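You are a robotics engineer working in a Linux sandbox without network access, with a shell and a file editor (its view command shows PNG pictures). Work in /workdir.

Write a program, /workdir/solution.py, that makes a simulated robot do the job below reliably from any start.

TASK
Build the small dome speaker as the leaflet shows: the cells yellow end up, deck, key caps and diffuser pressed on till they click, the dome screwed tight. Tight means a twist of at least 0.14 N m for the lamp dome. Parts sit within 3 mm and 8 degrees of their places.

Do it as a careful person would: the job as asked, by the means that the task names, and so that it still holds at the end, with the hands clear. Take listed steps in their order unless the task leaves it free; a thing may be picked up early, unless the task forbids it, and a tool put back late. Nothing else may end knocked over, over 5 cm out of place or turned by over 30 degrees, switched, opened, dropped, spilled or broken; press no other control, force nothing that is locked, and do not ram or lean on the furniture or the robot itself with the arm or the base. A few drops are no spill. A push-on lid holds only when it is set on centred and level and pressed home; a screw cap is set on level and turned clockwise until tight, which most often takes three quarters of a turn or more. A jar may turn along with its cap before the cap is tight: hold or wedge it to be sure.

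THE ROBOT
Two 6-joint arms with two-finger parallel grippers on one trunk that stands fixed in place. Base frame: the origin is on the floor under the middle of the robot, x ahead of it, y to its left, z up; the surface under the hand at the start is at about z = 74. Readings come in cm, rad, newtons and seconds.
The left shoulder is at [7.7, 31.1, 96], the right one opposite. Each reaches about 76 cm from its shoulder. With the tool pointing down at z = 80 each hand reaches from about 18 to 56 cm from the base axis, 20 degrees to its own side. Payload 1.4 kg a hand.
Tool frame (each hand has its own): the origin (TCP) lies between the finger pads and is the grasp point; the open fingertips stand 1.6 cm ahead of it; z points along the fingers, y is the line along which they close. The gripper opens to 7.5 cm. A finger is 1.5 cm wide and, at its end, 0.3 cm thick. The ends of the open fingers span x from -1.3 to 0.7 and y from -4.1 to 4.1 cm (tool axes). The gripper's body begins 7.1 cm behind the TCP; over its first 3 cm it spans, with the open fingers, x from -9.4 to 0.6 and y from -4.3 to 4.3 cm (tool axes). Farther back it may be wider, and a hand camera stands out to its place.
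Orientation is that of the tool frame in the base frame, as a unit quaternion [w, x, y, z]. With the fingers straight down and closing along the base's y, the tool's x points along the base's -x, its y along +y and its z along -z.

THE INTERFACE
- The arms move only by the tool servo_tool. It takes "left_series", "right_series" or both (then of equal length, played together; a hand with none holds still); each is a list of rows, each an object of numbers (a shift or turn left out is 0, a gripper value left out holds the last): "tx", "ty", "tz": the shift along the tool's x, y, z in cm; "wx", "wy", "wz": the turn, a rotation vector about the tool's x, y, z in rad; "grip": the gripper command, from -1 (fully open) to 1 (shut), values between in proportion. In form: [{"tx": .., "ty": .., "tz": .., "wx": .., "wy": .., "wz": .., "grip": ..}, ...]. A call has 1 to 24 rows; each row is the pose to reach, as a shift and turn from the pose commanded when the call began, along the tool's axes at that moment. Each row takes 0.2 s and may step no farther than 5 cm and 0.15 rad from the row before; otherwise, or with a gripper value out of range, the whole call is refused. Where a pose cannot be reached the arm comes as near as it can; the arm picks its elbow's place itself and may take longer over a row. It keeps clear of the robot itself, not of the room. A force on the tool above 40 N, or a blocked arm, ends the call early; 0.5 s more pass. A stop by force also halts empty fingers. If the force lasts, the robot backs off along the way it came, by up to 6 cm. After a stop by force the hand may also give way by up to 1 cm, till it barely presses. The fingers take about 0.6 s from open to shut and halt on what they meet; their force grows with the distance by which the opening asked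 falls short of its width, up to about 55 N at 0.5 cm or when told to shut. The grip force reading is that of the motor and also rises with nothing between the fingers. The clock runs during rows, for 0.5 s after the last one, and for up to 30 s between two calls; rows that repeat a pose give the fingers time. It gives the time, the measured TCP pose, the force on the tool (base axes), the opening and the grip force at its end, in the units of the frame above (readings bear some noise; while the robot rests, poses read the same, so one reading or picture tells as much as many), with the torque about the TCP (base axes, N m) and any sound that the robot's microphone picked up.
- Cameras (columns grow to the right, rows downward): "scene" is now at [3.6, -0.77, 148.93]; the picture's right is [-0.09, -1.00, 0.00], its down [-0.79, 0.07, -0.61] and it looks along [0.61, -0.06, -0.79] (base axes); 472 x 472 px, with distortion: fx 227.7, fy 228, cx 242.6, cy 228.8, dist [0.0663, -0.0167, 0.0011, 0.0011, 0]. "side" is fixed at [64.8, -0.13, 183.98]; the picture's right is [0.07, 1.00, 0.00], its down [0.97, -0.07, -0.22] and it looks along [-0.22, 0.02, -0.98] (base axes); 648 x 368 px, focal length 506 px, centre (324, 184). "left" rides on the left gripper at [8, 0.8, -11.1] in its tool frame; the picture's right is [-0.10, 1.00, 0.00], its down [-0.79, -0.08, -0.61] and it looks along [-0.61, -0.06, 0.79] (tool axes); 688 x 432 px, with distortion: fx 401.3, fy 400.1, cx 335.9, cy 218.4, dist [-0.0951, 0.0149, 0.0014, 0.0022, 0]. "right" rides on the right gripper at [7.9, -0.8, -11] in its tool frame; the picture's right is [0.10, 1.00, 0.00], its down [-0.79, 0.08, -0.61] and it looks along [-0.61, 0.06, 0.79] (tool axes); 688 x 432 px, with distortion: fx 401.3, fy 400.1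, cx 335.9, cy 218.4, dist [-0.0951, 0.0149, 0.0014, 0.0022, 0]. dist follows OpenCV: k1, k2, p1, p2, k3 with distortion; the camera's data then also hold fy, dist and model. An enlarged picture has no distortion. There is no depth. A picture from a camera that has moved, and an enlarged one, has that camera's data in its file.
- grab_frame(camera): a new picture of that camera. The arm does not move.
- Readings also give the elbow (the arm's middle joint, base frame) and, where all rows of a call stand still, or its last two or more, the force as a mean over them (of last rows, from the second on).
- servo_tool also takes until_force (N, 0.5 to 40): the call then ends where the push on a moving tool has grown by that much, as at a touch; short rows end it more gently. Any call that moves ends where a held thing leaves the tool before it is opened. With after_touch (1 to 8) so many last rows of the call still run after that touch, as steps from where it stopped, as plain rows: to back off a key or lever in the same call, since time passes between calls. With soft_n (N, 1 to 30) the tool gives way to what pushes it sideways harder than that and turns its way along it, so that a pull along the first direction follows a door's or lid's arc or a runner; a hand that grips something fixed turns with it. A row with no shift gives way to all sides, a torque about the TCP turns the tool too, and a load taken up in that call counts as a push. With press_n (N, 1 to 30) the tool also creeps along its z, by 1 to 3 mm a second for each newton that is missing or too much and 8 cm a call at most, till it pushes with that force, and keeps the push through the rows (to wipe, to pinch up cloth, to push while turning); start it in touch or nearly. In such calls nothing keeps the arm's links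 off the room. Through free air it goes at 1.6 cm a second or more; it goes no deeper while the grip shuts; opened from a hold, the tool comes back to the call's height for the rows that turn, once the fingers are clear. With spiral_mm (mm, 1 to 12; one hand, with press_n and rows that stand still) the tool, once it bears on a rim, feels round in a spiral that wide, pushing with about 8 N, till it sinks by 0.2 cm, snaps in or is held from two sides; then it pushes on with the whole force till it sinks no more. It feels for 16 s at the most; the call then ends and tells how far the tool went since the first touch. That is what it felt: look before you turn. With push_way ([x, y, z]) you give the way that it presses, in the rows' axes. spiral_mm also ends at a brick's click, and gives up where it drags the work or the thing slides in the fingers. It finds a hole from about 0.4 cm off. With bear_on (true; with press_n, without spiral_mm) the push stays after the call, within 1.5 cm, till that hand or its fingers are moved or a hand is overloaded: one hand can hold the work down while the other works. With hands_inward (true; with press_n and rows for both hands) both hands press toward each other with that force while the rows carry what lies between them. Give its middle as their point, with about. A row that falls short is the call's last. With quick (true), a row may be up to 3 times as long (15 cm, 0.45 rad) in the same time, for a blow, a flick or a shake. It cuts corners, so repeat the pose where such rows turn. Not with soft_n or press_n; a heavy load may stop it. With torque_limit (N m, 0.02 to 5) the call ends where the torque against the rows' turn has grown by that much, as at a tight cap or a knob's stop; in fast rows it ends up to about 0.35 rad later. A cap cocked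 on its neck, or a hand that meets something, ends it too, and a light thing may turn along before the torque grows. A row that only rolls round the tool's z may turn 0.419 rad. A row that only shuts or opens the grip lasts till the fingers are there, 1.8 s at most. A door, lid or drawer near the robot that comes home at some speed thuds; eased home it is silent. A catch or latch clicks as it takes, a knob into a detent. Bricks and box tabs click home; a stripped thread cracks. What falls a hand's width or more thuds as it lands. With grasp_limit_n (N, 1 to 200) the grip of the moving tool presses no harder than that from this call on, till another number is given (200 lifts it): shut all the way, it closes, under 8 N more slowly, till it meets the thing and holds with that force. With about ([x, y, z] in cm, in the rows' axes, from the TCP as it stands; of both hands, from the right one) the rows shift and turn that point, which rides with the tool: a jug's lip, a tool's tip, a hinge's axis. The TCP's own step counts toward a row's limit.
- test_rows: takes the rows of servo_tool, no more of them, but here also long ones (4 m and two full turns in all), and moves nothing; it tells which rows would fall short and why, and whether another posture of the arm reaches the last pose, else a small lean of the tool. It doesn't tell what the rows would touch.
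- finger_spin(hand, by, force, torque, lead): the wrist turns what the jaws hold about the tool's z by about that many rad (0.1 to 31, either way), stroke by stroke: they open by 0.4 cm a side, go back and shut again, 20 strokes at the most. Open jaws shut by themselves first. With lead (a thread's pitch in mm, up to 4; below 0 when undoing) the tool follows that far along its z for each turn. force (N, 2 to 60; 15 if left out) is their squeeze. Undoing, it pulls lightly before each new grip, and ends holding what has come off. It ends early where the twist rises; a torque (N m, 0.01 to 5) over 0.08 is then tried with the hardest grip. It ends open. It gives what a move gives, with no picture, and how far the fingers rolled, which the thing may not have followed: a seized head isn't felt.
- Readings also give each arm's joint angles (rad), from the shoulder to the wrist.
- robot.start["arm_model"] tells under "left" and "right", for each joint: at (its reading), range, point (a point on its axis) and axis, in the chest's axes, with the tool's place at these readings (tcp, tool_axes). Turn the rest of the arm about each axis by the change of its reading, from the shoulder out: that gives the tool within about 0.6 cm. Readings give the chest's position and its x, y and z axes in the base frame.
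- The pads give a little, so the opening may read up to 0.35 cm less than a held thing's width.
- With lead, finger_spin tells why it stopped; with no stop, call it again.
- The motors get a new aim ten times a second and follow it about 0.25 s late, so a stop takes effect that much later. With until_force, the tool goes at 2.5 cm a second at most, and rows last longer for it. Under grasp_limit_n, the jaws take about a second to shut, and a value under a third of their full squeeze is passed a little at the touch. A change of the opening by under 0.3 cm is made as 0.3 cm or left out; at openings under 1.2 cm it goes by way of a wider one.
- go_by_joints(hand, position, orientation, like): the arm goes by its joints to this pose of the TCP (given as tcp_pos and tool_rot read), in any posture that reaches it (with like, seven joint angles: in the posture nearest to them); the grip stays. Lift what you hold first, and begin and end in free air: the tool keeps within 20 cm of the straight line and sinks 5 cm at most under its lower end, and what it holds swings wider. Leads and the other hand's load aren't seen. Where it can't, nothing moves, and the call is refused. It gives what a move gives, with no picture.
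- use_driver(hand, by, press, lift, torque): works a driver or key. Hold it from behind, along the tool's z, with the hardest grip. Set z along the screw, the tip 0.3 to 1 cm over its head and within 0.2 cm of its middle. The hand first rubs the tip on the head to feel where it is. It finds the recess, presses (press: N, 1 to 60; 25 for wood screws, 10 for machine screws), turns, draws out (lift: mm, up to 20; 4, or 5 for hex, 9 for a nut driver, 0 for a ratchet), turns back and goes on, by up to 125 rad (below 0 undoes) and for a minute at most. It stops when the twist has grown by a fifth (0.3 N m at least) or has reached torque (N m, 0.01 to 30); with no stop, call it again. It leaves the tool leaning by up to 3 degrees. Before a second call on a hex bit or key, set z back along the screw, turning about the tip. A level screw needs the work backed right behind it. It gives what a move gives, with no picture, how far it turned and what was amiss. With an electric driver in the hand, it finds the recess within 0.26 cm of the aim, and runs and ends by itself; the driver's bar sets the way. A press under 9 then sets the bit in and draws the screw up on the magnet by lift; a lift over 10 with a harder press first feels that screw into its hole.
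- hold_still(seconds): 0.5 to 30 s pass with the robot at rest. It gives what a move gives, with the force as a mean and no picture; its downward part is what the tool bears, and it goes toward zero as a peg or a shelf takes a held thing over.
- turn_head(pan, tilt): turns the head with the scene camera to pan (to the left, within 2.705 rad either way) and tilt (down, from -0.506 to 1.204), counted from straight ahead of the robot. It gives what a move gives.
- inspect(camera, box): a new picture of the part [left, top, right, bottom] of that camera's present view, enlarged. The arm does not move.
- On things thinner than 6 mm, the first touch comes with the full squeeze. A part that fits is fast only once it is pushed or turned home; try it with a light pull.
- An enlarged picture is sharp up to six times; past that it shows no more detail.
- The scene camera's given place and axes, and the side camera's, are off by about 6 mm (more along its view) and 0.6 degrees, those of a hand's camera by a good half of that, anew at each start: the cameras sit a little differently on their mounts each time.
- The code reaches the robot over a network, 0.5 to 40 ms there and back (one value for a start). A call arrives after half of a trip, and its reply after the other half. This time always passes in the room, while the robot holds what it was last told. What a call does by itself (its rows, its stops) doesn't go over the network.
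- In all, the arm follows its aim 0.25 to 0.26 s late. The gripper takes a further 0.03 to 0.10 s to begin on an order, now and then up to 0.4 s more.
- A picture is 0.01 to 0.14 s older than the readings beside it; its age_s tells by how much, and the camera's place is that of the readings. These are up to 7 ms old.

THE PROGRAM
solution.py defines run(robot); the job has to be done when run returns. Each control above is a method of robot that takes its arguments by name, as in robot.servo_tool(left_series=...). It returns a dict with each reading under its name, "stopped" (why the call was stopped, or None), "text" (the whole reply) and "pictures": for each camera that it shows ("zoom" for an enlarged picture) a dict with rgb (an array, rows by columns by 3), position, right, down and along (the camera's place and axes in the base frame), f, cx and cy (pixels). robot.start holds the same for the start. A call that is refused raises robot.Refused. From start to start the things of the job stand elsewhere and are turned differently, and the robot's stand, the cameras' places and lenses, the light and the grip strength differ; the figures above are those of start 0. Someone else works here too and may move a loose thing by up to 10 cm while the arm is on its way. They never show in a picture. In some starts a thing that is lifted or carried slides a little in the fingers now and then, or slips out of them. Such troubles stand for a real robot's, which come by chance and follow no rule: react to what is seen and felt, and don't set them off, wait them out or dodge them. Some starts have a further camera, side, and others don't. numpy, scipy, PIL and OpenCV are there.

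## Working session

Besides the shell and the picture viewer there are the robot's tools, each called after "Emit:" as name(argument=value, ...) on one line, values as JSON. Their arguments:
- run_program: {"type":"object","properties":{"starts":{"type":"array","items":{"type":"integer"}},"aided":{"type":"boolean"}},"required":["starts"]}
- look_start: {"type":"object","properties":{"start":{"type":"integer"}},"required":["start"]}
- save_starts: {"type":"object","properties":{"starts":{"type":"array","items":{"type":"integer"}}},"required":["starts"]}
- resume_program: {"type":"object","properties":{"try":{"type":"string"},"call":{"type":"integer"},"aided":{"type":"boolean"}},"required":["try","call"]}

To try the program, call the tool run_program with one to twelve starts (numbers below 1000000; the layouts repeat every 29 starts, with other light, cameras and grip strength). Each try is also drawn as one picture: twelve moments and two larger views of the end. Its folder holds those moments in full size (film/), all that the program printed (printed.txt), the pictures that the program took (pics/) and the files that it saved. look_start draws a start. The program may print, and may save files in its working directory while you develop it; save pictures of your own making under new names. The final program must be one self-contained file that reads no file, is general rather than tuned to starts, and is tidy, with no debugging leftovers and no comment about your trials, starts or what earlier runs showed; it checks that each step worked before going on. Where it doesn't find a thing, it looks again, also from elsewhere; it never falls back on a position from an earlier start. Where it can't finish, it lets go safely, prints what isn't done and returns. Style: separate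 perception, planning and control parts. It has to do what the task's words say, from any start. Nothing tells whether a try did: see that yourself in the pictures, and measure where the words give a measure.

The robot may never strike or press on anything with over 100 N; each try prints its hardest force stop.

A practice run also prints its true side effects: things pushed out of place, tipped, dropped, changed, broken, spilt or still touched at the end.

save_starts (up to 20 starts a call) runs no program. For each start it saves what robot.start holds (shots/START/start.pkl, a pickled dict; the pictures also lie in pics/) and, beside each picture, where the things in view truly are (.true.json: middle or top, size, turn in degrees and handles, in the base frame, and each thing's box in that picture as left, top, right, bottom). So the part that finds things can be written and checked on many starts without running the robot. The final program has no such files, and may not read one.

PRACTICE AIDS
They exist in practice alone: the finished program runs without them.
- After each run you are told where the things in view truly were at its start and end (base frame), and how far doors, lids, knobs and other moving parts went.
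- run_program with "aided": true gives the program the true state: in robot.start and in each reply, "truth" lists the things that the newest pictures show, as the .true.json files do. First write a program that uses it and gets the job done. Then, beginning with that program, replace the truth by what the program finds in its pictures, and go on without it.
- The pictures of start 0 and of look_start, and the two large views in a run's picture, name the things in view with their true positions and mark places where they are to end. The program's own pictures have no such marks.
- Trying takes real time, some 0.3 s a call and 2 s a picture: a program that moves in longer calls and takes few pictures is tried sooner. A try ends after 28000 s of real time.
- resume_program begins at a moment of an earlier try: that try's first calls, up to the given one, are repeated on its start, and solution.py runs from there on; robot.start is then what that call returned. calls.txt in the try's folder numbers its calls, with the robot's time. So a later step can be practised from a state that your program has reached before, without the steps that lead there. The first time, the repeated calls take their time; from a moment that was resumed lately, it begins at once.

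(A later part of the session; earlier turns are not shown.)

Emit:
run_program(starts=[0,1,2,3,4,6,7,8,10,11,12,13], aided=true)

```text
start 0: the program ran to its end; ended at 731 s after 615 calls; force stops 0; side effects: none; picture: runs/021_start0/film.png
truly, at the start (base frame, cm): speaker foot middle [49.0, -6.7, 79.2], turned 94.0 degrees; battery cell middle [44.7, 22.7, 76.1], turned -90.0 degrees; battery cell middle [44.7, 17.2, 76.1], turned -90.0 degrees; circuit board middle [54.0, 23.2, 75.1], turned -65.0 degrees; spacer sleeve middle [44.7, 33.7, 75.2], turned -90.0 degrees; spacer sleeve middle [44.7, 28.2, 75.2], turned -90.0 degrees; speaker driver middle [54.0, 35.2, 75.4], turned -120.0 degrees; grille sleeve middle [50.4, -40.2, 78.9], turned -102.0 degrees; lamp deck middle [53.7, -26.1, 75.4], turned -67.0 degrees; power key cap middle [45.4, -19.7, 74.9], turned -102.0 degrees; light key cap middle [44.4, -24.1, 74.9], turned -102.0 degrees; light diffuser middle [40.7, -41.2, 76.3], turned -102.0 degrees; lamp dome middle [43.8, -31.8, 77.6], turned -102.0 degrees; right speaker tray middle [48.9, -31.7, 74.7], turned -102.0 degrees; left speaker tray middle [50.5, 27.7, 74.7], turned -90.0 degrees
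truly, at the end (base frame, cm): speaker foot middle [32.6, 0.5, 79.2], turned -89.0 degrees; battery cell middle [42.4, 21.9, 75.8], turned -77.0 degrees; battery cell middle [44.7, 17.2, 76.1], turned -90.0 degrees; circuit board middle [54.0, 23.2, 75.1], turned -65.0 degrees; spacer sleeve middle [44.7, 33.7, 75.2], turned -90.0 degrees; spacer sleeve middle [44.7, 28.2, 75.2], turned -90.0 degrees; speaker driver middle [54.0, 35.2, 75.4], turned -120.0 degrees; grille sleeve middle [50.4, -40.2, 78.9], turned -102.0 degrees; lamp deck middle [53.7, -26.1, 75.4], turned -67.0 degrees; power key cap middle [45.4, -19.7, 74.9], turned -102.0 degrees; light key cap middle [44.4, -24.1, 74.9], turned -102.0 degrees; light diffuser middle [40.7, -41.2, 76.3], turned -102.0 degrees; lamp dome middle [43.8, -31.8, 77.6], turned -102.0 degrees; right speaker tray middle [48.9, -31.7, 74.7], turned -102.0 degrees; left speaker tray middle [50.5, 27.7, 74.7], turned -90.0 degrees
102 FAULT ('drop', 'cell', 0.01, 0, 7)
111 the cell slipped out of the fingers
136 the cell is not where it was
157 the cell is not where it was
208 the cell is nowhere to be seen
257 the cell is nowhere to be seen
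308 the cell is nowhere to be seen
356 the cell is nowhere to be seen
409 the cell is nowhere to be seen
458 the cell is nowhere to be seen
507 the cell is nowhere to be seen
556 the cell is nowhere to be seen
607 the cell is nowhere to be seen
Stopped because the cell is nowhere to be seen. Not done: fit the cell, fit the cell, fit the board, fit the spacer, fit the spacer, fit the driver, fit the grille, fit the deck, fit the red key cap, fit the yellow key cap, fit the diffuser, fit the dome, screw the dome tight.

start 1: the program ran to its end; ended at 1232 s after 1226 calls; force stops 0; side effects: none; picture: runs/021_start1/film.png
truly, at the start (base frame, cm): speaker foot middle [57.6, -11.0, 79.2], turned 130.0 degrees; battery cell middle [44.7, 12.7, 76.1], turned -90.0 degrees; battery cell middle [44.7, 7.2, 76.1], turned -90.0 degrees; circuit board middle [54.0, 13.2, 75.1], turned -65.0 degrees; spacer sleeve middle [44.7, 23.7, 75.2], turned -90.0 degrees; spacer sleeve middle [44.7, 18.2, 75.2], turned -90.0 degrees; speaker driver middle [54.0, 25.2, 75.4], turned -120.0 degrees; grille sleeve middle [56.3, -47.7, 78.9], turned -85.0 degrees; lamp deck middle [55.3, -33.3, 75.4], turned -50.0 degrees; power key cap middle [45.4, -29.7, 74.9], turned -85.0 degrees; light key cap middle [45.8, -34.2, 74.9], turned -85.0 degrees; light diffuser middle [47.5, -51.6, 76.3], turned -85.0 degrees; lamp dome middle [47.5, -41.7, 77.6], turned -85.0 degrees; right speaker tray middle [52.4, -40.1, 74.7], turned -85.0 degrees; left speaker tray middle [50.5, 17.7, 74.7], turned -90.0 degrees
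truly, at the end (base frame, cm): speaker foot middle [32.6, -0.7, 79.2], turned -93.0 degrees; battery cell middle [30.6, 0.8, 77.5], turned -25.0 degrees; battery cell middle [30.5, -1.9, 77.5], turned -115.0 degrees; circuit board middle [32.5, -0.7, 80.2], turned -93.0 degrees; spacer sleeve middle [32.7, 2.5, 80.5], turned -39.0 degrees; spacer sleeve middle [32.4, -3.9, 80.5], turned -125.0 degrees; speaker driver middle [32.5, -0.7, 82.3], turned -93.0 degrees; grille sleeve middle [32.5, -0.6, 79.5], turned -21.0 degrees; lamp deck middle [32.6, -0.7, 84.6], turned -94.0 degrees; power key cap middle [29.4, 1.4, 85.1], turned -109.0 degrees; light key cap middle [29.1, -2.4, 85.1], turned -49.0 degrees; light diffuser middle [32.6, -0.7, 86.4], turned -14.0 degrees; lamp dome middle [32.6, -0.7, 87.7], turned -19.0 degrees; right speaker tray middle [52.4, -40.1, 74.7], turned -85.0 degrees; left speaker tray middle [50.5, 17.7, 74.7], turned -90.0 degrees
33 the foot is not under the hand
307 FAULT ('drop', 'spacer', -8, 0, 6)
315 the spacer slipped out of the fingers
358 the fingers were held up over the spacer
861 FAULT ('drop', 'diffuser', -12, 0, 6, 20)
871 the diffuser slipped out of the fingers
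The speaker is built.

start 2: the program ran to its end; ended at 805 s after 677 calls; force stops 0; side effects: none; picture: runs/021_start2/film.png
truly, at the start (base frame, cm): speaker foot middle [48.2, -15.2, 79.2], turned -96.0 degrees; battery cell middle [44.7, 7.7, 76.1], turned -90.0 degrees; battery cell middle [44.7, 2.2, 76.1], turned -90.0 degrees; circuit board middle [54.0, 8.2, 75.1], turned -65.0 degrees; spacer sleeve middle [44.7, 18.7, 75.2], turned -90.0 degrees; spacer sleeve middle [44.7, 13.2, 75.2], turned -90.0 degrees; speaker driver middle [54.0, 20.2, 75.4], turned -120.0 degrees; grille sleeve middle [53.0, -52.8, 78.9], turned -99.0 degrees; lamp deck middle [55.5, -38.5, 75.4], turned -64.0 degrees; power key cap middle [46.8, -32.6, 74.9], turned -99.0 degrees; light key cap middle [46.1, -37.0, 74.9], turned -99.0 degrees; light diffuser middle [43.4, -54.3, 76.3], turned -99.0 degrees; lamp dome middle [45.9, -44.8, 77.6], turned -99.0 degrees; right speaker tray middle [51.1, -44.4, 74.7], turned -99.0 degrees; left speaker tray middle [50.5, 12.7, 74.7], turned -90.0 degrees
truly, at the end (base frame, cm): speaker foot middle [32.4, -0.4, 79.2], turned -80.0 degrees; battery cell middle [44.7, 7.7, 76.1], turned -90.0 degrees; battery cell middle [29.6, -19.5, 74.9], turned -155.0 degrees; circuit board middle [54.0, 8.2, 75.1], turned -65.0 degrees; spacer sleeve middle [44.7, 18.7, 75.2], turned -90.0 degrees; spacer sleeve middle [44.7, 13.2, 75.2], turned -90.0 degrees; speaker driver middle [54.0, 20.2, 75.4], turned -120.0 degrees; grille sleeve middle [53.0, -52.8, 78.9], turned -99.0 degrees; lamp deck middle [55.5, -38.5, 75.4], turned -64.0 degrees; power key cap middle [46.8, -32.6, 74.9], turned -99.0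 degrees; light key cap middle [46.1, -37.0, 74.9], turned -99.0 degrees; light diffuser middle [43.4, -54.3, 76.3], turned -99.0 degrees; lamp dome middle [45.9, -44.8, 77.6], turned -99.0 degrees; right speaker tray middle [51.1, -44.4, 74.7], turned -99.0 degrees
95 FAULT ('drop', 'cell', -12, 0, 8, 20)
105 the cell slipped out of the fingers
191 the right hand was stopped on its way
270 the cell is not where it was
329 the cell is not where it was
350 the cell is not where it was
372 the cell is not where it was
425 the cell is nowhere to be seen
475 the cell is nowhere to be seen
526 the cell is nowhere to be seen
563 the cell is not where it was
620 the cell is nowhere to be seen
669 the cell is nowhere to be seen
Stopped because the cell is nowhere to be seen. Not done: fit the cell, fit the cell, fit the board, fit the spacer, fit the spacer, fit the driver, fit the grille, fit the deck, fit the red key cap, fit the yellow key cap, fit the diffuser, fit the dome, screw the dome tight.

start 3: the program ran to its end; ended at 1323 s after 1263 calls; force stops 0; side effects: none; picture: runs/021_start3/film.png
truly, at the start (base frame, cm): speaker foot middle [56.6, -2.4, 79.2], turned 102.0 degrees; battery cell middle [44.7, 17.7, 76.1], turned -90.0 degrees; battery cell middle [44.7, 12.2, 76.1], turned -90.0 degrees; circuit board middle [54.0, 18.2, 75.1], turned -65.0 degrees; spacer sleeve middle [44.7, 28.7, 75.2], turned -90.0 degrees; spacer sleeve middle [44.7, 23.2, 75.2], turned -90.0 degrees; speaker driver middle [54.0, 30.2, 75.4], turned -120.0 degrees; grille sleeve middle [51.1, -45.8, 78.9], turned -104.0 degrees; lamp deck middle [54.8, -31.7, 75.4], turned -69.0 degrees; power key cap middle [46.6, -25.2, 74.9], turned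 -104.0 degrees; light key cap middle [45.5, -29.5, 74.9], turned -104.0 degrees; light diffuser middle [41.4, -46.5, 76.3], turned -104.0 degrees; lamp dome middle [44.7, -37.2, 77.6], turned -104.0 degrees; right speaker tray middle [49.8, -37.2, 74.7], turned -104.0 degrees; left speaker tray middle [50.5, 22.7, 74.7], turned -90.0 degrees; speaker leaflet middle [77.1, -11.4, 87.3], turned -87.0 degrees
truly, at the end (base frame, cm): speaker foot middle [32.4, 0.1, 79.2], turned -73.0 degrees; battery cell middle [30.1, 0.8, 77.5], turned 164.0 degrees; battery cell middle [30.9, -1.8, 77.5], turned -94.0 degrees; circuit board middle [32.4, 0.1, 80.2], turned -73.0 degrees; spacer sleeve middle [33.3, -3.0, 80.5], turned -146.0 degrees; spacer sleeve middle [31.4, 3.2, 80.5], turned -133.0 degrees; speaker driver middle [32.4, 0.1, 82.3], turned -73.0 degrees; grille sleeve middle [32.4, 0.1, 79.5], turned -25.0 degrees; lamp deck middle [32.4, 0.1, 84.6], turned -73.0 degrees; power key cap middle [28.7, 1.0, 85.1], turned -108.0 degrees; light key cap middle [29.8, -2.6, 85.1], turned 129.0 degrees; light diffuser middle [32.4, 0.1, 86.4], turned -32.0 degrees; lamp dome middle [32.4, 0.1, 87.7], turned -40.0 degrees; right speaker tray middle [49.8, -37.2, 74.7], turned -104.0 degrees; left speaker tray middle [50.5, 22.7, 74.7], turned -90.0 degrees
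34 the foot is not under the hand
656 FAULT ('drop', 'yellow key cap', 0.01, 0, 7)
664 the yellow key cap slipped out of the fingers
837 FAULT ('drop', 'diffuser', 0.01, 0, 7)
848 the diffuser slipped out of the fingers
877 the diffuser is not where it was
901 the diffuser is not where it was
The speaker is built.

start 4: the program ran to its end; ended at 1142 s after 1142 calls; force stops 0; side effects: none; picture: runs/021_start4/film.png
truly, at the start (base frame, cm): speaker foot middle [51.3, -21.6, 79.2], turned 77.0 degrees; battery cell middle [44.7, 7.7, 76.1], turned -90.0 degrees; battery cell middle [44.7, 2.2, 76.1], turned -90.0 degrees; circuit board middle [54.0, 8.2, 75.1], turned -65.0 degrees; spacer sleeve middle [44.7, 18.7, 75.2], turned -90.0 degrees; spacer sleeve middle [44.7, 13.2, 75.2], turned -90.0 degrees; speaker driver middle [54.0, 20.2, 75.4], turned -120.0 degrees; grille sleeve middle [55.6, -52.1, 78.9], turned -81.0 degrees; lamp deck middle [53.7, -37.8, 75.4], turned -46.0 degrees; power key cap middle [43.6, -34.8, 74.9], turned -81.0 degrees; light key cap middle [44.3, -39.2, 74.9], turned -81.0 degrees; light diffuser middle [47.0, -56.5, 76.3], turned -81.0 degrees; lamp dome middle [46.5, -46.7, 77.6], turned -81.0 degrees; right speaker tray middle [51.2, -44.7, 74.7], turned -81.0 degrees; left speaker tray middle [50.5, 12.7, 74.7], turned -90.0 degrees
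truly, at the end (base frame, cm): speaker foot middle [32.7, -0.4, 79.2], turned -93.0 degrees; battery cell middle [30.8, 1.1, 77.5], turned -24.0 degrees; battery cell middle [30.6, -1.6, 77.5], turned -104.0 degrees; circuit board middle [32.7, -0.4, 80.2], turned -93.0 degrees; spacer sleeve middle [32.5, -3.6, 80.5], turned -124.0 degrees; spacer sleeve middle [32.8, 2.8, 80.5], turned -124.0 degrees; speaker driver middle [32.7, -0.4, 82.3], turned -94.0 degrees; grille sleeve middle [32.6, -0.4, 79.5], turned -6.0 degrees; lamp deck middle [32.7, -0.4, 84.6], turned -93.0 degrees; power key cap middle [29.5, 1.7, 85.1], turned 54.0 degrees; light key cap middle [29.3, -2.1, 85.1], turned -35.0 degrees; light diffuser middle [32.7, -0.4, 86.4], turned -15.0 degrees; lamp dome middle [32.7, -0.4, 87.7], turned -6.0 degrees; right speaker tray middle [51.2, -44.7, 74.7], turned -81.0 degrees
220 FAULT ('drop', 'board', -12, 0, 6)
228 the board slipped out of the fingers
436 FAULT ('drop', 'driver', -14, -2, 8)
445 the driver slipped out of the fingers
609 FAULT ('drop', 'deck', -15, 6, 8)
617 the deck slipped out of the fingers
The speaker is built.

start 6: the program ran to its end; ended at 1256 s after 1122 calls; force stops 0; side effects: none; picture: runs/021_start6/film.png
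truly, at the start (base frame, cm): speaker foot middle [54.3, -13.7, 79.2], turned -90.0 degrees; battery cell middle [49.7, 7.7, 76.1], turned -90.0 degrees; battery cell middle [49.7, 2.2, 76.1], turned -90.0 degrees; circuit board middle [59.0, 8.2, 75.1], turned -65.0 degrees; spacer sleeve middle [49.7, 18.7, 75.2], turned -90.0 degrees; spacer sleeve middle [49.7, 13.2, 75.2], turned -90.0 degrees; speaker driver middle [59.0, 20.2, 75.4], turned -120.0 degrees; grille sleeve middle [59.7, -55.2, 78.9], turned -94.0 degrees; lamp deck middle [60.9, -40.7, 75.4], turned -59.0 degrees; power key cap middle [51.8, -35.6, 74.9], turned -94.0 degrees; light key cap middle [51.5, -40.1, 74.9], turned -94.0 degrees; light diffuser middle [50.3, -57.5, 76.3], turned -94.0 degrees; lamp dome middle [51.9, -47.8, 77.6], turned -94.0 degrees; right speaker tray middle [57.0, -47.0, 74.7], turned -94.0 degrees; left speaker tray middle [55.5, 12.7, 74.7], turned -90.0 degrees
truly, at the end (base frame, cm): speaker foot middle [32.5, -0.3, 79.2], turned -80.0 degrees; battery cell middle [29.1, 20.5, 74.9], turned -23.0 degrees; battery cell middle [49.7, 2.2, 76.1], turned -90.0 degrees; circuit board middle [59.0, 8.2, 75.1], turned -65.0 degrees; spacer sleeve middle [49.7, 18.7, 75.2], turned -90.0 degrees; spacer sleeve middle [49.7, 13.2, 75.2], turned -90.0 degrees; speaker driver middle [59.0, 20.2, 75.4], turned -120.0 degrees; grille sleeve middle [59.7, -55.2, 78.9], turned -94.0 degrees; lamp deck middle [60.9, -40.7, 75.4], turned -59.0 degrees; power key cap middle [51.8, -35.6, 74.9], turned -94.0 degrees; light key cap middle [51.5, -40.1, 74.9], turned -94.0 degrees; light diffuser middle [50.3, -57.5, 76.3], turned -94.0 degrees; lamp dome middle [51.9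, -47.8, 77.6], turned -94.0 degrees; right speaker tray middle [57.0, -47.0, 74.7], turned -94.0 degrees
105 FAULT ('drop', 'cell', 0.01, 0, 3, 30)
114 the cell slipped out of the fingers
204 the left hand was stopped on its way
310 the left hand was stopped on its way
410 the left hand was stopped on its way
512 the left hand was stopped on its way
611 the left hand was stopped on its way
708 the left hand was stopped on its way
725 the left hand was stopped on its way
808 the left hand was stopped on its way
904 the left hand was stopped on its way
1000 the left hand was stopped on its way
1099 the left hand was stopped on its way
Stopped because the left hand was stopped on its way. Not done: fit the cell, fit the cell, fit the board, fit the spacer, fit the spacer, fit the driver, fit the grille, fit the deck, fit the red key cap, fit the yellow key cap, fit the diffuser, fit the dome, screw the dome tight.

start 7: the program ran to its end; ended at 1236 s after 1210 calls; force stops 0; side effects: none; picture: runs/021_start7/film.png
truly, at the start (base frame, cm): speaker foot middle [57.0, -4.2, 79.2], turned 68.0 degrees; battery cell middle [44.7, 22.7, 76.1], turned -90.0 degrees; battery cell middle [44.7, 17.2, 76.1], turned -90.0 degrees; circuit board middle [54.0, 23.2, 75.1], turned -65.0 degrees; spacer sleeve middle [44.7, 33.7, 75.2], turned -90.0 degrees; spacer sleeve middle [44.7, 28.2, 75.2], turned -90.0 degrees; speaker driver middle [54.0, 35.2, 75.4], turned -120.0 degrees; grille sleeve middle [52.3, -37.2, 78.9], turned -92.0 degrees; lamp deck middle [53.0, -22.7, 75.4], turned -57.0 degrees; power key cap middle [43.7, -17.9, 74.9], turned -92.0 degrees; light key cap middle [43.5, -22.4, 74.9], turned -92.0 degrees; light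 diffuser middle [43.0, -39.9, 76.3], turned -92.0 degrees; lamp dome middle [44.3, -30.2, 77.6], turned -92.0 degrees; left speaker tray middle [50.5, 27.7, 74.7], turned -90.0 degrees; right speaker tray middle [49.3, -29.1, 74.7], turned -92.0 degrees
truly, at the end (base frame, cm): speaker foot middle [32.1, -0.4, 79.2], turned -48.0 degrees; battery cell middle [29.7, -0.8, 77.5], turned -176.0 degrees; battery cell middle [31.5, -2.8, 77.5], turned -76.0 degrees; circuit board middle [32.0, -0.5, 80.2], turned -48.0 degrees; spacer sleeve middle [29.9, 1.9, 80.5], turned -146.0 degrees; spacer sleeve middle [34.2, -2.8, 80.5], turned -147.0 degrees; speaker driver middle [32.0, -0.4, 82.3], turned -47.0 degrees; grille sleeve middle [32.1, -0.4, 79.5], turned -77.0 degrees; lamp deck middle [32.1, -0.4, 84.6], turned -48.0 degrees; power key cap middle [28.3, -1.2, 85.1], turned -49.0 degrees; light key cap middle [30.9, -4.1, 85.1], turned -28.0 degrees; light diffuser middle [32.1, -0.4, 86.4], turned -28.0 degrees; lamp dome middle [32.1, -0.4, 87.7], turned -47.0 degrees; left speaker tray middle [50.5, 27.7, 74.7], turned -90.0 degrees; right speaker tray middle [49.3, -29.1, 74.7], turned -92.0 degrees
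376 FAULT ('drop', 'driver', 0.01, 0, 8)
386 the driver slipped out of the fingers
603 FAULT ('drop', 'red key cap', 0.01, 0, 3, 35)
611 the red key cap slipped out of the fingers
679 FAULT ('flip', 'red key cap')
694 the red key cap is not under the hand
The speaker is built.

start 8: the program ran to its end; ended at 1100 s after 1105 calls; force stops 0; side effects: none; picture: runs/021_start8/film.png
truly, at the start (base frame, cm): speaker foot middle [58.5, -3.8, 79.2], turned 47.0 degrees; battery cell middle [45.8, 22.7, 76.1], turned -89.0 degrees; battery cell middle [45.8, 17.2, 76.1], turned -89.0 degrees; circuit board middle [55.1, 23.3, 75.1], turned -64.0 degrees; spacer sleeve middle [45.6, 33.7, 75.2], turned -89.0 degrees; spacer sleeve middle [45.7, 28.2, 75.2], turned -89.0 degrees; speaker driver middle [54.9, 35.3, 75.4], turned -119.0 degrees; grille sleeve middle [48.9, -39.0, 78.9], turned -110.0 degrees; lamp deck middle [54.1, -25.5, 75.4], turned -75.0 degrees; power key cap middle [46.7, -18.0, 74.9], turned -110.0 degrees; light key cap middle [45.2, -22.3, 74.9], turned -110.0 degrees; light diffuser middle [39.2, -38.7, 76.3], turned -110.0 degrees; lamp dome middle [43.5, -29.8, 77.6], turned -110.0 degrees; right speaker tray middle [48.6, -30.4, 74.7], turned -110.0 degrees; left speaker tray middle [51.5, 27.7, 74.7], turned -89.0 degrees
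truly, at the end (base frame, cm): speaker foot middle [31.9, 0.1, 79.2], turned -54.0 degrees; battery cell middle [29.5, 0.0, 77.5], turned 177.0 degrees; battery cell middle [31.1, -2.1, 77.5], turned -83.0 degrees; circuit board middle [31.9, 0.2, 80.2], turned -54.0 degrees; spacer sleeve middle [33.8, -2.5, 80.5], turned -143.0 degrees; spacer sleeve middle [30.0, 2.7, 80.5], turned -134.0 degrees; speaker driver middle [31.9, 0.1, 82.3], turned -54.0 degrees; grille sleeve middle [31.9, 0.2, 79.5], turned -24.0 degrees; lamp deck middle [31.9, 0.1, 84.6], turned -54.0 degrees; power key cap middle [28.1, -0.3, 85.1], turned -114.0 degrees; light key cap middle [30.3, -3.3, 85.1], turned -54.0 degrees; light diffuser middle [31.9, 0.1, 86.4], turned -54.0 degrees; lamp dome middle [31.9, 0.1, 87.7], turned -64.0 degrees; right speaker tray middle [48.6, -30.4, 74.7], turned -110.0 degrees; left speaker tray middle [51.5, 27.7, 74.7], turned -89.0 degrees
275 FAULT ('drop', 'spacer', 0.01, 0, 8)
283 the spacer slipped out of the fingers
485 FAULT ('drop', 'grille', 0.01, 0, 8)
494 the grille slipped out of the fingers
594 FAULT ('drop', 'deck', 0.01, 0, 8)
603 the deck slipped out of the fingers
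The speaker is built.

start 10: the program ran to its end; ended at 1114 s after 1137 calls; force stops 0; side effects: none; picture: runs/021_start10/film.png
truly, at the start (base frame, cm): speaker foot middle [55.1, -11.0, 79.2], turned -83.0 degrees; battery cell middle [44.7, 17.7, 76.1], turned -90.0 degrees; battery cell middle [44.7, 12.2, 76.1], turned -90.0 degrees; circuit board middle [54.0, 18.2, 75.1], turned -65.0 degrees; spacer sleeve middle [44.7, 23.2, 75.2], turned -90.0 degrees; speaker driver middle [54.0, 30.2, 75.4], turned -120.0 degrees; grille sleeve middle [55.6, -44.7, 78.9], turned -83.0 degrees; lamp deck middle [54.2, -30.2, 75.4], turned -48.0 degrees; power key cap middle [44.3, -26.9, 74.9], turned -83.0 degrees; light key cap middle [44.8, -31.3, 74.9], turned -83.0 degrees; light diffuser middle [46.8, -48.7, 76.3], turned -83.0 degrees; lamp dome middle [46.7, -38.9, 77.6], turned -83.0 degrees; right speaker tray middle [51.5, -37.1, 74.7], turned -83.0 degrees; left speaker tray middle [50.5, 22.7, 74.7], turned -90.0 degrees
truly, at the end (base frame, cm): speaker foot middle [32.9, -0.8, 79.2], turned -85.0 degrees; battery cell middle [31.0, -2.3, 77.5], turned -115.0 degrees; battery cell middle [30.8, 0.4, 77.5], turned 166.0 degrees; circuit board middle [32.9, -0.8, 80.2], turned -85.0 degrees; spacer sleeve middle [32.6, 2.4, 80.5], turned -133.0 degrees; speaker driver middle [32.9, -0.8, 82.3], turned -85.0 degrees; grille sleeve middle [32.9, -0.8, 79.5], turned -16.0 degrees; lamp deck middle [32.9, -0.8, 84.6], turned -85.0 degrees; power key cap middle [29.4, 0.8, 85.1], turned -108.0 degrees; light key cap middle [29.7, -2.9, 85.1], turned -49.0 degrees; light diffuser middle [32.9, -0.8, 86.4], turned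 -37.0 degrees; lamp dome middle [32.9, -0.8, 87.7], turned -28.0 degrees; right speaker tray middle [51.5, -37.1, 74.7], turned -83.0 degrees; left speaker tray middle [50.5, 22.7, 74.7], turned -90.0 degrees
46 FAULT ('drop', 'foot', -5, 0, 6)
54 the foot slipped out of the fingers
279 FAULT ('drop', 'board', 0.01, 0, 8)
288 the board slipped out of the fingers
724 FAULT ('drop', 'yellow key cap', -12, 0, 8)
731 the yellow key cap slipped out of the fingers
The speaker is built.

start 11: the program ran to its end; ended at 1200 s after 1180 calls; force stops 0; side effects: none; picture: runs/021_start11/film.png
truly, at the start (base frame, cm): speaker foot middle [50.9, -11.8, 79.2], turned 117.0 degrees; battery cell middle [49.7, 17.7, 76.1], turned -90.0 degrees; battery cell middle [49.7, 12.2, 76.1], turned -90.0 degrees; circuit board middle [59.0, 18.2, 75.1], turned -65.0 degrees; speaker driver middle [59.0, 30.2, 75.4], turned -120.0 degrees; grille sleeve middle [56.5, -44.6, 78.9], turned -97.0 degrees; lamp deck middle [58.6, -30.2, 75.4], turned -62.0 degrees; light diffuser middle [47.1, -46.5, 76.3], turned -97.0 degrees; lamp dome middle [49.2, -36.9, 77.6], turned -97.0 degrees; right speaker tray middle [54.3, -36.3, 74.7], turned -97.0 degrees; left speaker tray middle [55.5, 22.7, 74.7], turned -90.0 degrees
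truly, at the end (base frame, cm): speaker foot middle [33.0, -1.0, 79.2], turned -104.0 degrees; battery cell middle [30.7, -1.8, 77.5], turned -143.0 degrees; battery cell middle [31.3, 0.8, 77.5], turned -44.0 degrees; circuit board middle [32.9, -1.0, 80.2], turned -104.0 degrees; speaker driver middle [32.9, -1.0, 82.3], turned -104.0 degrees; grille sleeve middle [32.9, -1.0, 79.5], turned -53.0 degrees; lamp deck middle [33.0, -1.0, 84.6], turned -104.0 degrees; power key cap middle [30.2, 1.7, 85.1], turned 8.0 degrees; light key cap middle [29.3, -2.0, 85.1], turned -71.0 degrees; light diffuser middle [33.0, -1.0, 86.4], turned -61.0 degrees; lamp dome middle [33.0, -1.0, 87.7], turned -50.0 degrees; right speaker tray middle [54.3, -36.3, 74.7], turned -97.0 degrees; left speaker tray middle [55.5, 22.7, 74.7], turned -90.0 degrees
303 FAULT ('drop', 'spacer', 0)
309 the spacer slipped out of the fingers
649 FAULT ('drop', 'red key cap', 0)
656 the red key cap slipped out of the fingers
874 FAULT ('drop', 'dome', 0.01, 0, 8)
883 the dome slipped out of the fingers
The speaker is built.

start 12: the program ran to its end; ended at 1191 s after 1113 calls; force stops 0; side effects: none; picture: runs/021_start12/film.png
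truly, at the start (base frame, cm): speaker foot middle [55.8, 0.0, 79.2], turned -109.0 degrees; battery cell middle [44.7, 22.7, 76.1], turned -90.0 degrees; battery cell middle [44.7, 17.2, 76.1], turned -90.0 degrees; circuit board middle [54.0, 23.2, 75.1], turned -65.0 degrees; spacer sleeve middle [44.7, 33.7, 75.2], turned -90.0 degrees; spacer sleeve middle [44.7, 28.2, 75.2], turned -90.0 degrees; speaker driver middle [54.0, 35.2, 75.4], turned -120.0 degrees; grille sleeve middle [51.3, -40.0, 78.9], turned -101.0 degrees; lamp deck middle [54.2, -25.8, 75.4], turned -66.0 degrees; power key cap middle [45.7, -19.6, 74.9], turned -101.0 degrees; light key cap middle [44.9, -24.0, 74.9], turned -101.0 degrees; light diffuser middle [41.7, -41.2, 76.3], turned -101.0 degrees; lamp dome middle [44.5, -31.8, 77.6], turned -101.0 degrees; right speaker tray middle [49.6, -31.5, 74.7], turned -101.0 degrees; left speaker tray middle [50.5, 27.7, 74.7], turned -90.0 degrees
truly, at the end (base frame, cm): speaker foot middle [31.7, -0.6, 79.2], turned -83.0 degrees; battery cell middle [29.6, 0.5, 77.5], turned 151.0 degrees; battery cell middle [29.9, -2.1, 77.5], turned -113.0 degrees; circuit board middle [31.7, -0.5, 80.2], turned -83.0 degrees; spacer sleeve middle [31.3, 2.6, 80.5], turned -156.0 degrees; spacer sleeve middle [32.1, -3.8, 80.5], turned -143.0 degrees; speaker driver middle [31.7, -0.6, 82.3], turned -83.0 degrees; grille sleeve middle [31.8, -0.6, 79.5], turned -42.0 degrees; lamp deck middle [31.7, -0.6, 84.6], turned -83.0 degrees; power key cap middle [28.2, 0.9, 85.1], turned -133.0 degrees; light key cap middle [28.7, -2.9, 85.1], turned -74.0 degrees; light diffuser middle [31.7, -0.6, 86.4], turned -70.0 degrees; lamp dome middle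 [31.7, -0.6, 87.7], turned -54.0 degrees; right speaker tray middle [49.6, -31.5, 74.7], turned -101.0 degrees; left speaker tray middle [50.5, 27.7, 74.7], turned -90.0 degrees
105 FAULT ('drop', 'cell', 0)
112 the cell slipped out of the fingers
715 FAULT ('drop', 'diffuser', 0)
721 the diffuser slipped out of the fingers
747 the diffuser is not where it was
770 the diffuser is not where it was
The speaker is built.

start 13: the program ran to its end; ended at 630 s after 494 calls; force stops 0; side effects: none; picture: runs/021_start13/film.png
truly, at the start (base frame, cm): speaker foot middle [56.0, -5.7, 79.2], turned 103.0 degrees; battery cell middle [44.7, 12.7, 76.1], turned -90.0 degrees; battery cell middle [44.7, 7.2, 76.1], turned -90.0 degrees; circuit board middle [54.0, 13.2, 75.1], turned -65.0 degrees; spacer sleeve middle [44.7, 18.2, 75.2], turned -90.0 degrees; speaker driver middle [54.0, 25.2, 75.4], turned -120.0 degrees; grille sleeve middle [55.3, -49.1, 78.9], turned -86.0 degrees; lamp deck middle [54.5, -34.6, 75.4], turned -51.0 degrees; light key cap middle [45.0, -35.4, 74.9], turned -86.0 degrees; light diffuser middle [46.3, -52.8, 76.3], turned -86.0 degrees; lamp dome middle [46.6, -43.0, 77.6], turned -86.0 degrees; left speaker tray middle [50.5, 17.7, 74.7], turned -90.0 degrees; right speaker tray middle [51.5, -41.4, 74.7], turned -86.0 degrees
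truly, at the end (base frame, cm): speaker foot middle [33.1, 0.0, 79.2], turned -90.0 degrees; battery cell middle [44.7, 12.7, 76.1], turned -90.0 degrees; battery cell middle [31.2, 20.1, 74.9], turned -26.0 degrees; circuit board middle [54.0, 13.2, 75.1], turned -65.0 degrees; spacer sleeve middle [44.7, 18.2, 75.2], turned -90.0 degrees; speaker driver middle [54.0, 25.2, 75.4], turned -120.0 degrees; grille sleeve middle [55.3, -49.1, 78.9], turned -86.0 degrees; lamp deck middle [54.5, -34.6, 75.4], turned -51.0 degrees; power key cap middle [44.7, -30.9, 74.9], turned -86.0 degrees; light key cap middle [45.0, -35.4, 74.9], turned -86.0 degrees; light diffuser middle [46.3, -52.8, 76.3], turned -86.0 degrees; lamp dome middle [46.6, -43.0, 77.6], turned -86.0 degrees; right speaker tray middle [51.5, -41.4, 74.7], turned -86.0 degrees; left speaker tray middle [50.5, 17.7, 74.7], turned -90.0 degrees
32 the foot is not under the hand
128 FAULT ('over', 'cell', 0.01, 0)
135 the cell slipped out of the fingers
222 the left hand was stopped on its way
261 the cell is out of reach
284 the cell is out of reach
309 the cell is out of reach
335 the cell is out of reach
361 the cell is out of reach
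387 the cell is out of reach
412 the cell is not where it was
437 the cell is out of reach
462 the cell is not where it was
485 the cell is not where it was
Stopped because the cell is not where it was. Not done: fit the cell, fit the cell, fit the board, fit the spacer, fit the spacer, fit the driver, fit the grille, fit the deck, fit the red key cap, fit the yellow key cap, fit the diffuser, fit the dome, screw the dome tight.
```

```bash
cd /workdir; for s in 0 2; do echo == $s; awk '/FAULT/{f=1} f' runs/021_start$s/log.txt | grep -v "sight p.* h " | head -$((s==0?26:110)) | cut -c1-210; done
```

```text
== 0
[102 125s] FAULT ('drop', 'cell', 0.01, 0, 7)
[105 128s] travel l [43.91 22.12 87.  ] h-10 t3 miss [-0.1   0.   -0.35] gap 1.68
[107 130s] clamp gap 0.0
[111 138s] travel l [30.08  1.74 89.97] h-139 t5 miss [0.1  0.01 0.28] gap 0.0
[111 138s] TROUBLE the cell slipped out of the fingers
[118 149s] travel l [25. 45. 98.] h34 t-0 miss [ 0.39 -0.07 -0.2 ] gap 0.99
[122 156s] travel r [ 24. -48.  98.] h-40 t-0 miss [-0.02  0.18  0.04] gap 7.5
[129 156s] find cell True [42.64 21.71 75.09] -159 [-0.93 -0.36  0.  ] [([42.4, 21.9, 75.8], 71), ([44.7, 17.2, 76.1], 0)]
[129 156s] STEP fit cell
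[132 164s] travel r [ 22.79 -19.3   98.81] h65 t40 miss [ 0.25 -0.31  0.08] gap 7.5
[135 169s] travel l [41.24 22.03 81.61] h-13 t20 miss [0.02 0.17 0.36] gap 2.9
[136 169s] find cell False [42.64 21.71 75.09] -159 [-0.93 -0.36  0.  ] [([42.4, 21.9, 75.8], 71), ([44.7, 17.2, 76.1], 0)]
[136 169s] TROUBLE the cell is not where it was
[140 179s] travel l [25. 45. 98.] h34 t-0 miss [ 0.11 -0.04 -0.38] gap 2.9
[143 185s] travel r [ 24. -48.  98.] h-40 t-0 miss [ 0.32  0.21 -0.21] gap 7.5
[150 185s] find cell True [42.65 21.71 75.09] -159 [-0.94 -0.35  0.  ] [([42.4, 21.9, 75.8], 71), ([44.7, 17.2, 76.1], 0)]
[150 185s] STEP fit cell
[154 195s] travel r [ 22.79 -19.31  98.81] h65 t40 miss [ 0.22 -0.19  0.14] gap 7.5
[156 198s] travel l [41.25 22.03 81.61] h-13 t20 miss [0.25 0.14 0.4 ] gap 2.9
[157 198s] find cell False [42.65 21.71 75.09] -159 [-0.94 -0.35  0.  ] [([42.4, 21.9, 75.8], 71), ([44.7, 17.2, 76.1], 0)]
[157 198s] TROUBLE the cell is not where it was
[161 208s] travel l [25. 45. 98.] h34 t-0 miss [ 0.04 -0.11 -0.28] gap 2.9
[164 215s] travel r [ 24. -48.  98.] h-40 t-0 miss [ 0.17  0.25 -0.01] gap 7.5
[171 215s] find cell False [42.65 21.72  1.19] -159 [-0.94 -0.35  0.  ] [([42.4, 21.9, 75.8], 71), ([44.7, 17.2, 76.1], 0)]
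[174 222s] travel l [22.62 15.94 95.79] h-40 t15 miss [0.15 0.12 0.06] gap 7.5
[175 222s] find cell False [42.65 21.72  1.19] -159 [-0.94 -0.35  0.  ] [([42.4, 21.9, 75.8], 71), ([44.7, 17.2, 76.1], 0)]
== 2
[95 116s] FAULT ('drop', 'cell', -12, 0, 8, 20)
[99 121s] travel l [32.58  1.8  87.62] h-30 t23 miss [ 0.11 -0.08  0.46] gap 1.66
[101 123s] clamp gap 0.0
[105 130s] travel l [30.48  0.67 89.43] h-131 t5 miss [0.07 0.01 0.2 ] gap 0.0
[105 130s] TROUBLE the cell slipped out of the fingers
[111 141s] travel l [25. 45. 98.] h34 t-0 miss [ 0.44 -0.09 -0.08] gap 1.01
[114 147s] travel r [ 24. -48.  98.] h-40 t-0 miss [ 0.17  0.21 -0.16] gap 7.49
[121 147s] find cell True [ 57.95 -26.94  75.09] -49 [ 0.66 -0.75 -0.  ] [([44.7, 7.7, 76.1], 0), ([58.5, -26.3, 74.9], 90)]
[121 147s] STEP fit cell
[125 158s] travel l [23.42 18.76 98.62] h-65 t40 miss [0.27 0.11 0.1 ] gap 7.49
[128 164s] travel r [ 56.52 -27.03  81.61] h3 t20 miss [-0.18 -0.23  0.2 ] gap 2.95
[129 164s] find cell True [ 58.25 -27.33  74.99] -48 [ 0.67 -0.74 -0.  ] [([44.7, 7.7, 76.1], 0), ([58.5, -26.3, 74.9], 90)]
[130 164s]   sight p34 r cell OK sc 0.50 n 164 col 0.66 sur 2 d [0.06 0.05 0.03] [-0.4  1.6 -0. ] err [-0.22 -1.03  0.08]  lean 90.1/90
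[130 164s] clearing cell [ 0.67 -0.74 -0.  ] ('[ 58.15 -27.45  75.97] h42 t10', '[ 28.84 -20.07  75.67] h23 t10', np.float64(3.45))
[135 175s] travel r [ 58.15 -27.45  78.7 ] h42 t10 miss [-0.09 -0.11 -0.22] gap 4.64
[136 175s]   sight p35 r cell OK sc 0.49 n 152 col 0.69 sur 2 d [-0.02  0.09  0.01] [ 0.5 -0.1  0. ] err [-0.2  -0.99  0.11]  lean 90.1/90
[141 179s] lower r to 1.53 left 1.32 miss [-0.02  0.07  1.32] [-0.09 -0.23 -0.04] F [ 9.5  0.5 -0.3]
[142 179s]   sight p36 r cell OK sc 0.48 n 152 col 0.69 sur 2 d [0.02 0.05 0.03] [ 0.2  0.  -0. ] err [-0.19 -0.98  0.08]  lean 90.1/90
[147 183s] lower r to 0.00 left -0.03 miss [-0.05  0.05 -0.03] [ 0.04  0.07 -0.02] F [ 7.6  0.5 -1.6]
[148 184s] clamp gap 3.38
[150 186s]   sight p37 r cell OK sc 0.62 n 112 col 0.67 sur 13 d [0.17 0.3  0.07] [ 0.3 -0.5 -0. ] err [-0.17 -0.89 -0.01]  lean 90.0/90
[155 193s] travel r [ 28.65 -20.08  77.92] h24 t10 miss [ 0.05 -0.02  0.23] gap 3.38
[156 193s]   sight p38 r cell OK sc 0.51 n 119 col 0.24 sur 1 d [ 0.13  0.13 -0.  ] [ 0.3 -0.9 -0.1] err [-0.18 -0.43 -0.18]  lean 89.7/90
[161 198s] lower r to -1.00 left 0.03 miss [-0.    0.    0.03] [-0.04  0.21 -0.14] F [-2.6 -0.2 13.4]
[165 201s]   sight p39 r cell NO sc 0.34 n 88 col 0.62 sur -1/-1 d [ 0.31 -3.28  0.2 ] [ 0.5 -0.2  0. ] err [ 3.    1.1  -0.21]  lean 90.0/90
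[168 204s] travel r [ 27.68 -20.57  81.21] h23 t20 miss [ 0.01 -0.05 -0.03] gap 4.18
[169 204s] find cell True [ 24.92 -21.84  74.81] -67 [ 0.39 -0.92 -0.  ] [([44.7, 7.7, 76.1], 0), ([26.0, -21.1, 74.9], 90)]
[170 204s]   sight p41 r cell OK2 sc 0.52 n 139 col 0.71 sur 1 d [-0.02  0.84 -0.03] [-0.3  0.3 -0. ] err [-0.31 -0.38 -0.07]  lean 90.0/90
[170 204s] righting cell ('[ 25.99 -22.18  75.77] h-67 t-39', '[ 28.3  -19.48  76.34] h-37 t46', 5.458222179722192)
[175 220s] travel r [ 25.99 -22.18  78.22] h-67 t-39 miss [-0.07  0.04  0.19] gap 2.99
[176 220s]   sight p42 r cell OK sc 0.60 n 153 col 0.76 sur 0 d [-0.04 -0.02 -0.03] [-0.2  0.   0. ] err [-0.3  -0.37 -0.03]  lean 90.0/90
[180 223s] lower r to 1.25 left 1.28 miss [-0.08 -0.    1.28] [ 0.03 -0.03  0.1 ] F [-0.8  0.3  0.9]
[181 223s]   sight p43 r cell OK sc 0.59 n 152 col 0.74 sur 0 d [-0.03 -0.01  0.02] [-0.1 -0.1 -0. ] err [-0.31 -0.37 -0.03]  lean 90.0/90
[186 227s] lower r to 0.00 left -0.05 miss [ 0.04 -0.06 -0.05] [-0.1  -0.08 -0.12] F [-0.2  0.   0.3]
[187 228s] clamp gap 1.69
[189 230s]   sight p44 r cell OK sc 0.47 n 96 col 0.66 sur 2 d [ 0.1   0.02 -0.04] [ 0.1  2.3 -0. ] err [-0.29 -0.41  0.  ]  lean 91.5/90
[191 234s] TEXT servo_tool right hand out of reach, approached as far as the arm can: row 16 (row 16: the arm would meet the robot's body; short by 0.3 cm and 0.14 rad)
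[191 234s] TROUBLE the right hand was stopped on its way
[197 243s] travel l [25. 45. 98.] h34 t-0 miss [ 0.15 -0.24 -0.14] gap 7.49
[199 247s] travel r [ 24. -48.  98.] h-40 t-0 miss [-0.2   0.04  0.02] gap 1.69
[211 257s] travel r [ 28.69 -19.28  77.72] h114 t-38 miss [0.02 0.1  0.11] gap 1.69
[212 257s]   sight p52 r cell OK sc 0.55 n 94 col 0.74 sur 1 d [ 0.11  0.02 -0.01] [-0.2  0.6  0. ] err [-0.36 -0.35 -0.11]  lean 90.3/89
[217 262s] lower r to -1.00 left 0.16 miss [ 0.07 -0.06  0.16] [-0.08  0.78 -0.58] F [0.4 0.8 3. ]
[221 265s]   sight p53 r cell OK sc 0.50 n 138 col 0.80 sur 1 d [-0.08  0.2  -0.13] [-0.5  0.5 -0. ] err [-0.36 -0.35 -0.24]  lean 90.0/90
[221 265s] STEP fit cell
[225 272s] travel l [23.43 18.77 98.64] h-65 t40 miss [ 0.23  0.24 -0.04] gap 7.49
[230 280s] travel r [ 27.62 -20.81  81.18] h23 t20 miss [0.01 0.15 0.09] gap 2.92
[231 280s] find cell True [ 28.96 -20.33  74.91] 112 [-0.38  0.93 -0.  ] [([44.7, 7.7, 76.1], 0), ([29.3, -19.9, 74.9], 90)]
[232 280s]   sight p55 r cell OK sc 0.45 n 153 col 0.48 sur 5 d [ 0.2  -0.18  0.04] [-1.1  0.6 -0. ] err [-0.29 -0.39 -0.08]  lean 90.2/90
[232 280s] clearing cell [-0.38  0.92 -0.  ] ('[ 29.18 -20.22  75.81] h22 t-10', '[ 29.16 -19.93  75.54] h23 t-10', np.float64(3.45))
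[236 290s] travel r [ 29.18 -20.22  78.54] h22 t-10 miss [0.14 0.03 0.31] gap 4.72
[237 290s]   sight p56 r cell OK sc 0.48 n 154 col 0.77 sur 15 d [0.27 0.03 0.11] [-1.2  1.  -0. ] err [-0.43 -0.39 -0.  ]  lean 90.2/90
[242 294s] lower r to 1.53 left 1.46 miss [-0.13 -0.07  1.46] [0.09 0.18 0.04] F [-1.1  0.1  1.3]
[243 294s]   sight p57 r cell OK sc 0.59 n 154 col 0.77 sur 5 d [ 0.16 -0.06  0.05] [-1.   0.2 -0. ] err [-0.44 -0.37 -0.03]  lean 90.2/90
[249 299s] lower r to 0.00 left -0.12 miss [-0.15 -0.03 -0.12] [ 0.    0.26 -0.03] F [-0.4 -0.9  2.1]
[250 300s] clamp gap 3.42
[252 302s]   sight p58 r cell OK sc 0.50 n 149 col 0.69 sur 4 d [-0.02  0.07  0.07] [-0.5 -0.7 -0.1] err [-0.46 -0.41 -0.08]  lean 90.2/90
[256 305s] travel r [ 29.09 -20.01  77.63] h23 t-10 miss [ 0.14 -0.02  0.06] gap 3.42
[257 305s]   sight p59 r cell OK sc 0.50 n 150 col 0.68 sur 1 d [-0.05  0.02  0.02] [-0.7 -0.8 -0.1] err [-0.47 -0.43 -0.07]  lean 89.9/90
[261 309s] lower r to -1.00 left 0.22 miss [0.17 0.08 0.22] [-0.07 -0.17 -0.04] F [ 0.  -0.6  6.1]
[265 313s]   sight p60 r cell OK sc 0.50 n 157 col 0.72 sur 1 d [-0.    0.19 -0.04] [-0.1  0.8  0. ] err [-0.38 -0.32 -0.31]  lean 90.0/90
[269 317s] travel r [ 27.71 -20.59  81.11] h23 t20 miss [ 0.09  0.01 -0.02] gap 4.1
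[270 317s] find cell False [ 29.02 -20.02  74.59] 114 [-0.4   0.92 -0.  ] [([44.7, 7.7, 76.1], 0), ([29.4, -19.7, 74.9], 90)]
[270 317s] TROUBLE the cell is not where it was
[275 325s] travel l [25. 45. 98.] h34 t-0 miss [ 0.16 -0.31 -0.1 ] gap 7.49
[278 329s] travel r [ 24. -48.  98.] h-40 t-0 miss [ 0.12  0.16 -0.  ] gap 4.1
[285 329s] find cell True [ 29.01 -19.8   75.09] 114 [-0.4   0.92 -0.  ] [([44.7, 7.7, 76.1], 0), ([29.4, -19.7, 74.9], 90)]
[285 329s] STEP fit cell
[288 339s] travel l [23.42 18.76 98.65] h-65 t40 miss [0.17 0.12 0.1 ] gap 7.49
[291 344s] travel r [ 27.7  -20.38  81.61] h24 t20 miss [ 0.22 -0.13  0.42] gap 2.92
[292 344s] find cell True [ 28.82 -20.17  75.08] 113 [-0.38  0.92 -0.  ] [([44.7, 7.7, 76.1], 0), ([29.4, -19.7, 74.9], 90)]
[293 344s]   sight p70 r cell OK sc 0.45 n 154 col 0.54 sur 1 d [ 0.05 -0.04  0.  ] [-0.7  0.5 -0. ] err [-0.58 -0.47  0.16]  lean 90.1/90
[293 344s] clearing cell [-0.39  0.92 -0.  ] ('[ 28.98 -20.1   76.05] h23 t-10', '[ 29.16 -19.93  75.58] h23 t-10', np.float64(3.45))
[297 354s] travel r [ 28.98 -20.1   78.78] h23 t-10 miss [0.13 0.15 0.14] gap 4.61
[298 354s]   sight p71 r cell OK sc 0.47 n 157 col 0.71 sur 1 d [-0.14  0.03  0.01] [-0.8 -0.2  0. ] err [-0.58 -0.46  0.15]  lean 90.1/90
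[303 358s] lower r to 1.53 left 1.56 miss [-0.07 -0.    1.56] [ 0.03  0.27 -0.04] F [-1.2  0.2  0.4]
[304 358s]   sight p72 r cell OK sc 0.56 n 154 col 0.71 sur 10 d [ 0.34 -0.12  0.06] [-0.2  0.4 -0. ] err [-0.58 -0.44  0.11]  lean 90.1/90
[309 362s] lower r to 0.00 left -0.03 miss [ 0.01 -0.02 -0.03] [-0.02 -0.16  0.14] F [0.3 0.3 0.9]
[310 362s] clamp gap 3.42
[312 364s]   sight p73 r cell OK sc 0.53 n 148 col 0.71 sur 5 d [ 0.16 -0.07  0.07] [-0.4 -1.   0.1] err [-0.54 -0.47  0.05]  lean 89.9/90
[316 367s] travel r [ 29.1  -20.01  77.73] h23 t-10 miss [0.16 0.09 0.15] gap 3.42
[317 367s]   sight p74 r cell OK sc 0.54 n 147 col 0.69 sur 1 d [ 0.11 -0.05  0.01] [-0.4 -0.7  0.1] err [-0.57 -0.4  -0.01]  lean 89.9/90
[321 371s] lower r to -1.00 left 0.26 miss [0.09 0.1  0.26] [-0.08 -0.22 -0.15] F [-0.5  0.   7.3]
[325 374s]   sight p75 r cell OK sc 0.52 n 154 col 0.68 sur 1 d [ 0.  -0.2  0. ] [-0.   0.9 -0. ] err [-0.35 -0.33 -0.32]  lean 90.0/90
[328 378s] travel r [ 27.93 -20.4   81.1 ] h24 t20 miss [ 0.14 -0.04 -0.03] gap 4.1
[329 378s] find cell False [ 29.25 -19.83  74.58] 114 [-0.4   0.92 -0.  ] [([44.7, 7.7, 76.1], 0), ([29.6, -19.5, 74.9], 90)]
[329 378s] TROUBLE the cell is not where it was
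[334 386s] travel l [25. 45. 98.] h34 t-0 miss [ 0.12 -0.26 -0.12] gap 7.49
[336 390s] travel r [ 24. -48.  98.] h-40 t-0 miss [-0.16  0.34 -0.01] gap 4.1
[343 390s] find cell True [ 29.22 -19.61  75.09] 114 [-0.41  0.91 -0.  ] [([44.7, 7.7, 76.1], 0), ([29.6, -19.5, 74.9], 90)]
[343 390s] STEP fit cell
[346 399s] travel l [23.41 18.75 98.63] h-65 t40 miss [ 0.15  0.24 -0.13] gap 7.49
[349 404s] travel r [ 27.91 -20.2   81.61] h24 t20 miss [ 0.21 -0.18  0.22] gap 2.92
[350 404s] find cell False [ 29.22 -19.61  75.09] 114 [-0.41  0.91 -0.  ] [([44.7, 7.7, 76.1], 0), ([29.6, -19.5, 74.9], 90)]
[350 404s] TROUBLE the cell is not where it was
[355 417s] travel l [25. 45. 98.] h34 t-0 miss [ 0.09 -0.14 -0.19] gap 7.49
[358 421s] travel r [ 24. -48.  98.] h-40 t-0 miss [0.21 0.2  0.02] gap 2.92
[365 421s] find cell True [ 29.22 -19.61  75.09] 114 [-0.41  0.91 -0.  ] [([44.7, 7.7, 76.1], 0), ([29.6, -19.5, 74.9], 90)]
[365 421s] STEP fit cell
[369 431s] travel l [23.41 18.74 98.63] h-65 t40 miss [0.18 0.17 0.16] gap 7.49
[371 436s] travel r [ 27.91 -20.2   81.61] h24 t20 miss [ 0.25 -0.19  0.15] gap 2.92
[372 436s] find cell False [ 29.22 -19.61  75.09] 114 [-0.41  0.91 -0.  ] [([44.7, 7.7, 76.1], 0), ([29.6, -19.5, 74.9], 90)]
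[372 436s] TROUBLE the cell is not where it was
[377 448s] travel l [25. 45. 98.] h34 t-0 miss [ 0.21 -0.35 -0.04] gap 7.49
[379 452s] travel r [ 24. -48.  98.] h-40 t-0 miss [-0.26  0.19 -0.05] gap 2.92
[386 452s] find cell False [ 29.22 -19.61   1.41] 114 [-0.41  0.91 -0.  ] [([44.7, 7.7, 76.1], 0), ([29.6, -19.5, 74.9], 90)]
[389 460s] travel l [22.62 15.95 95.79] h-40 t15 miss [ 0.11  0.23 -0.16] gap 7.49
[390 460s] find cell False [ 29.22 -19.61   1.41] 114 [-0.41  0.91 -0.  ] [([44.7, 7.7, 76.1], 0), ([29.6, -19.5, 74.9], 90)]
[393 465s] travel l [38.81 15.09 95.79] h-24 t15 miss [ 0.02 -0.26  0.03] gap 7.49
[394 465s] find cell False [ 29.22 -19.61   1.41] 114 [-0.41  0.91 -0.  ] [([44.7, 7.7, 76.1], 0), ([29.6, -19.5, 74.9], 90)]
```

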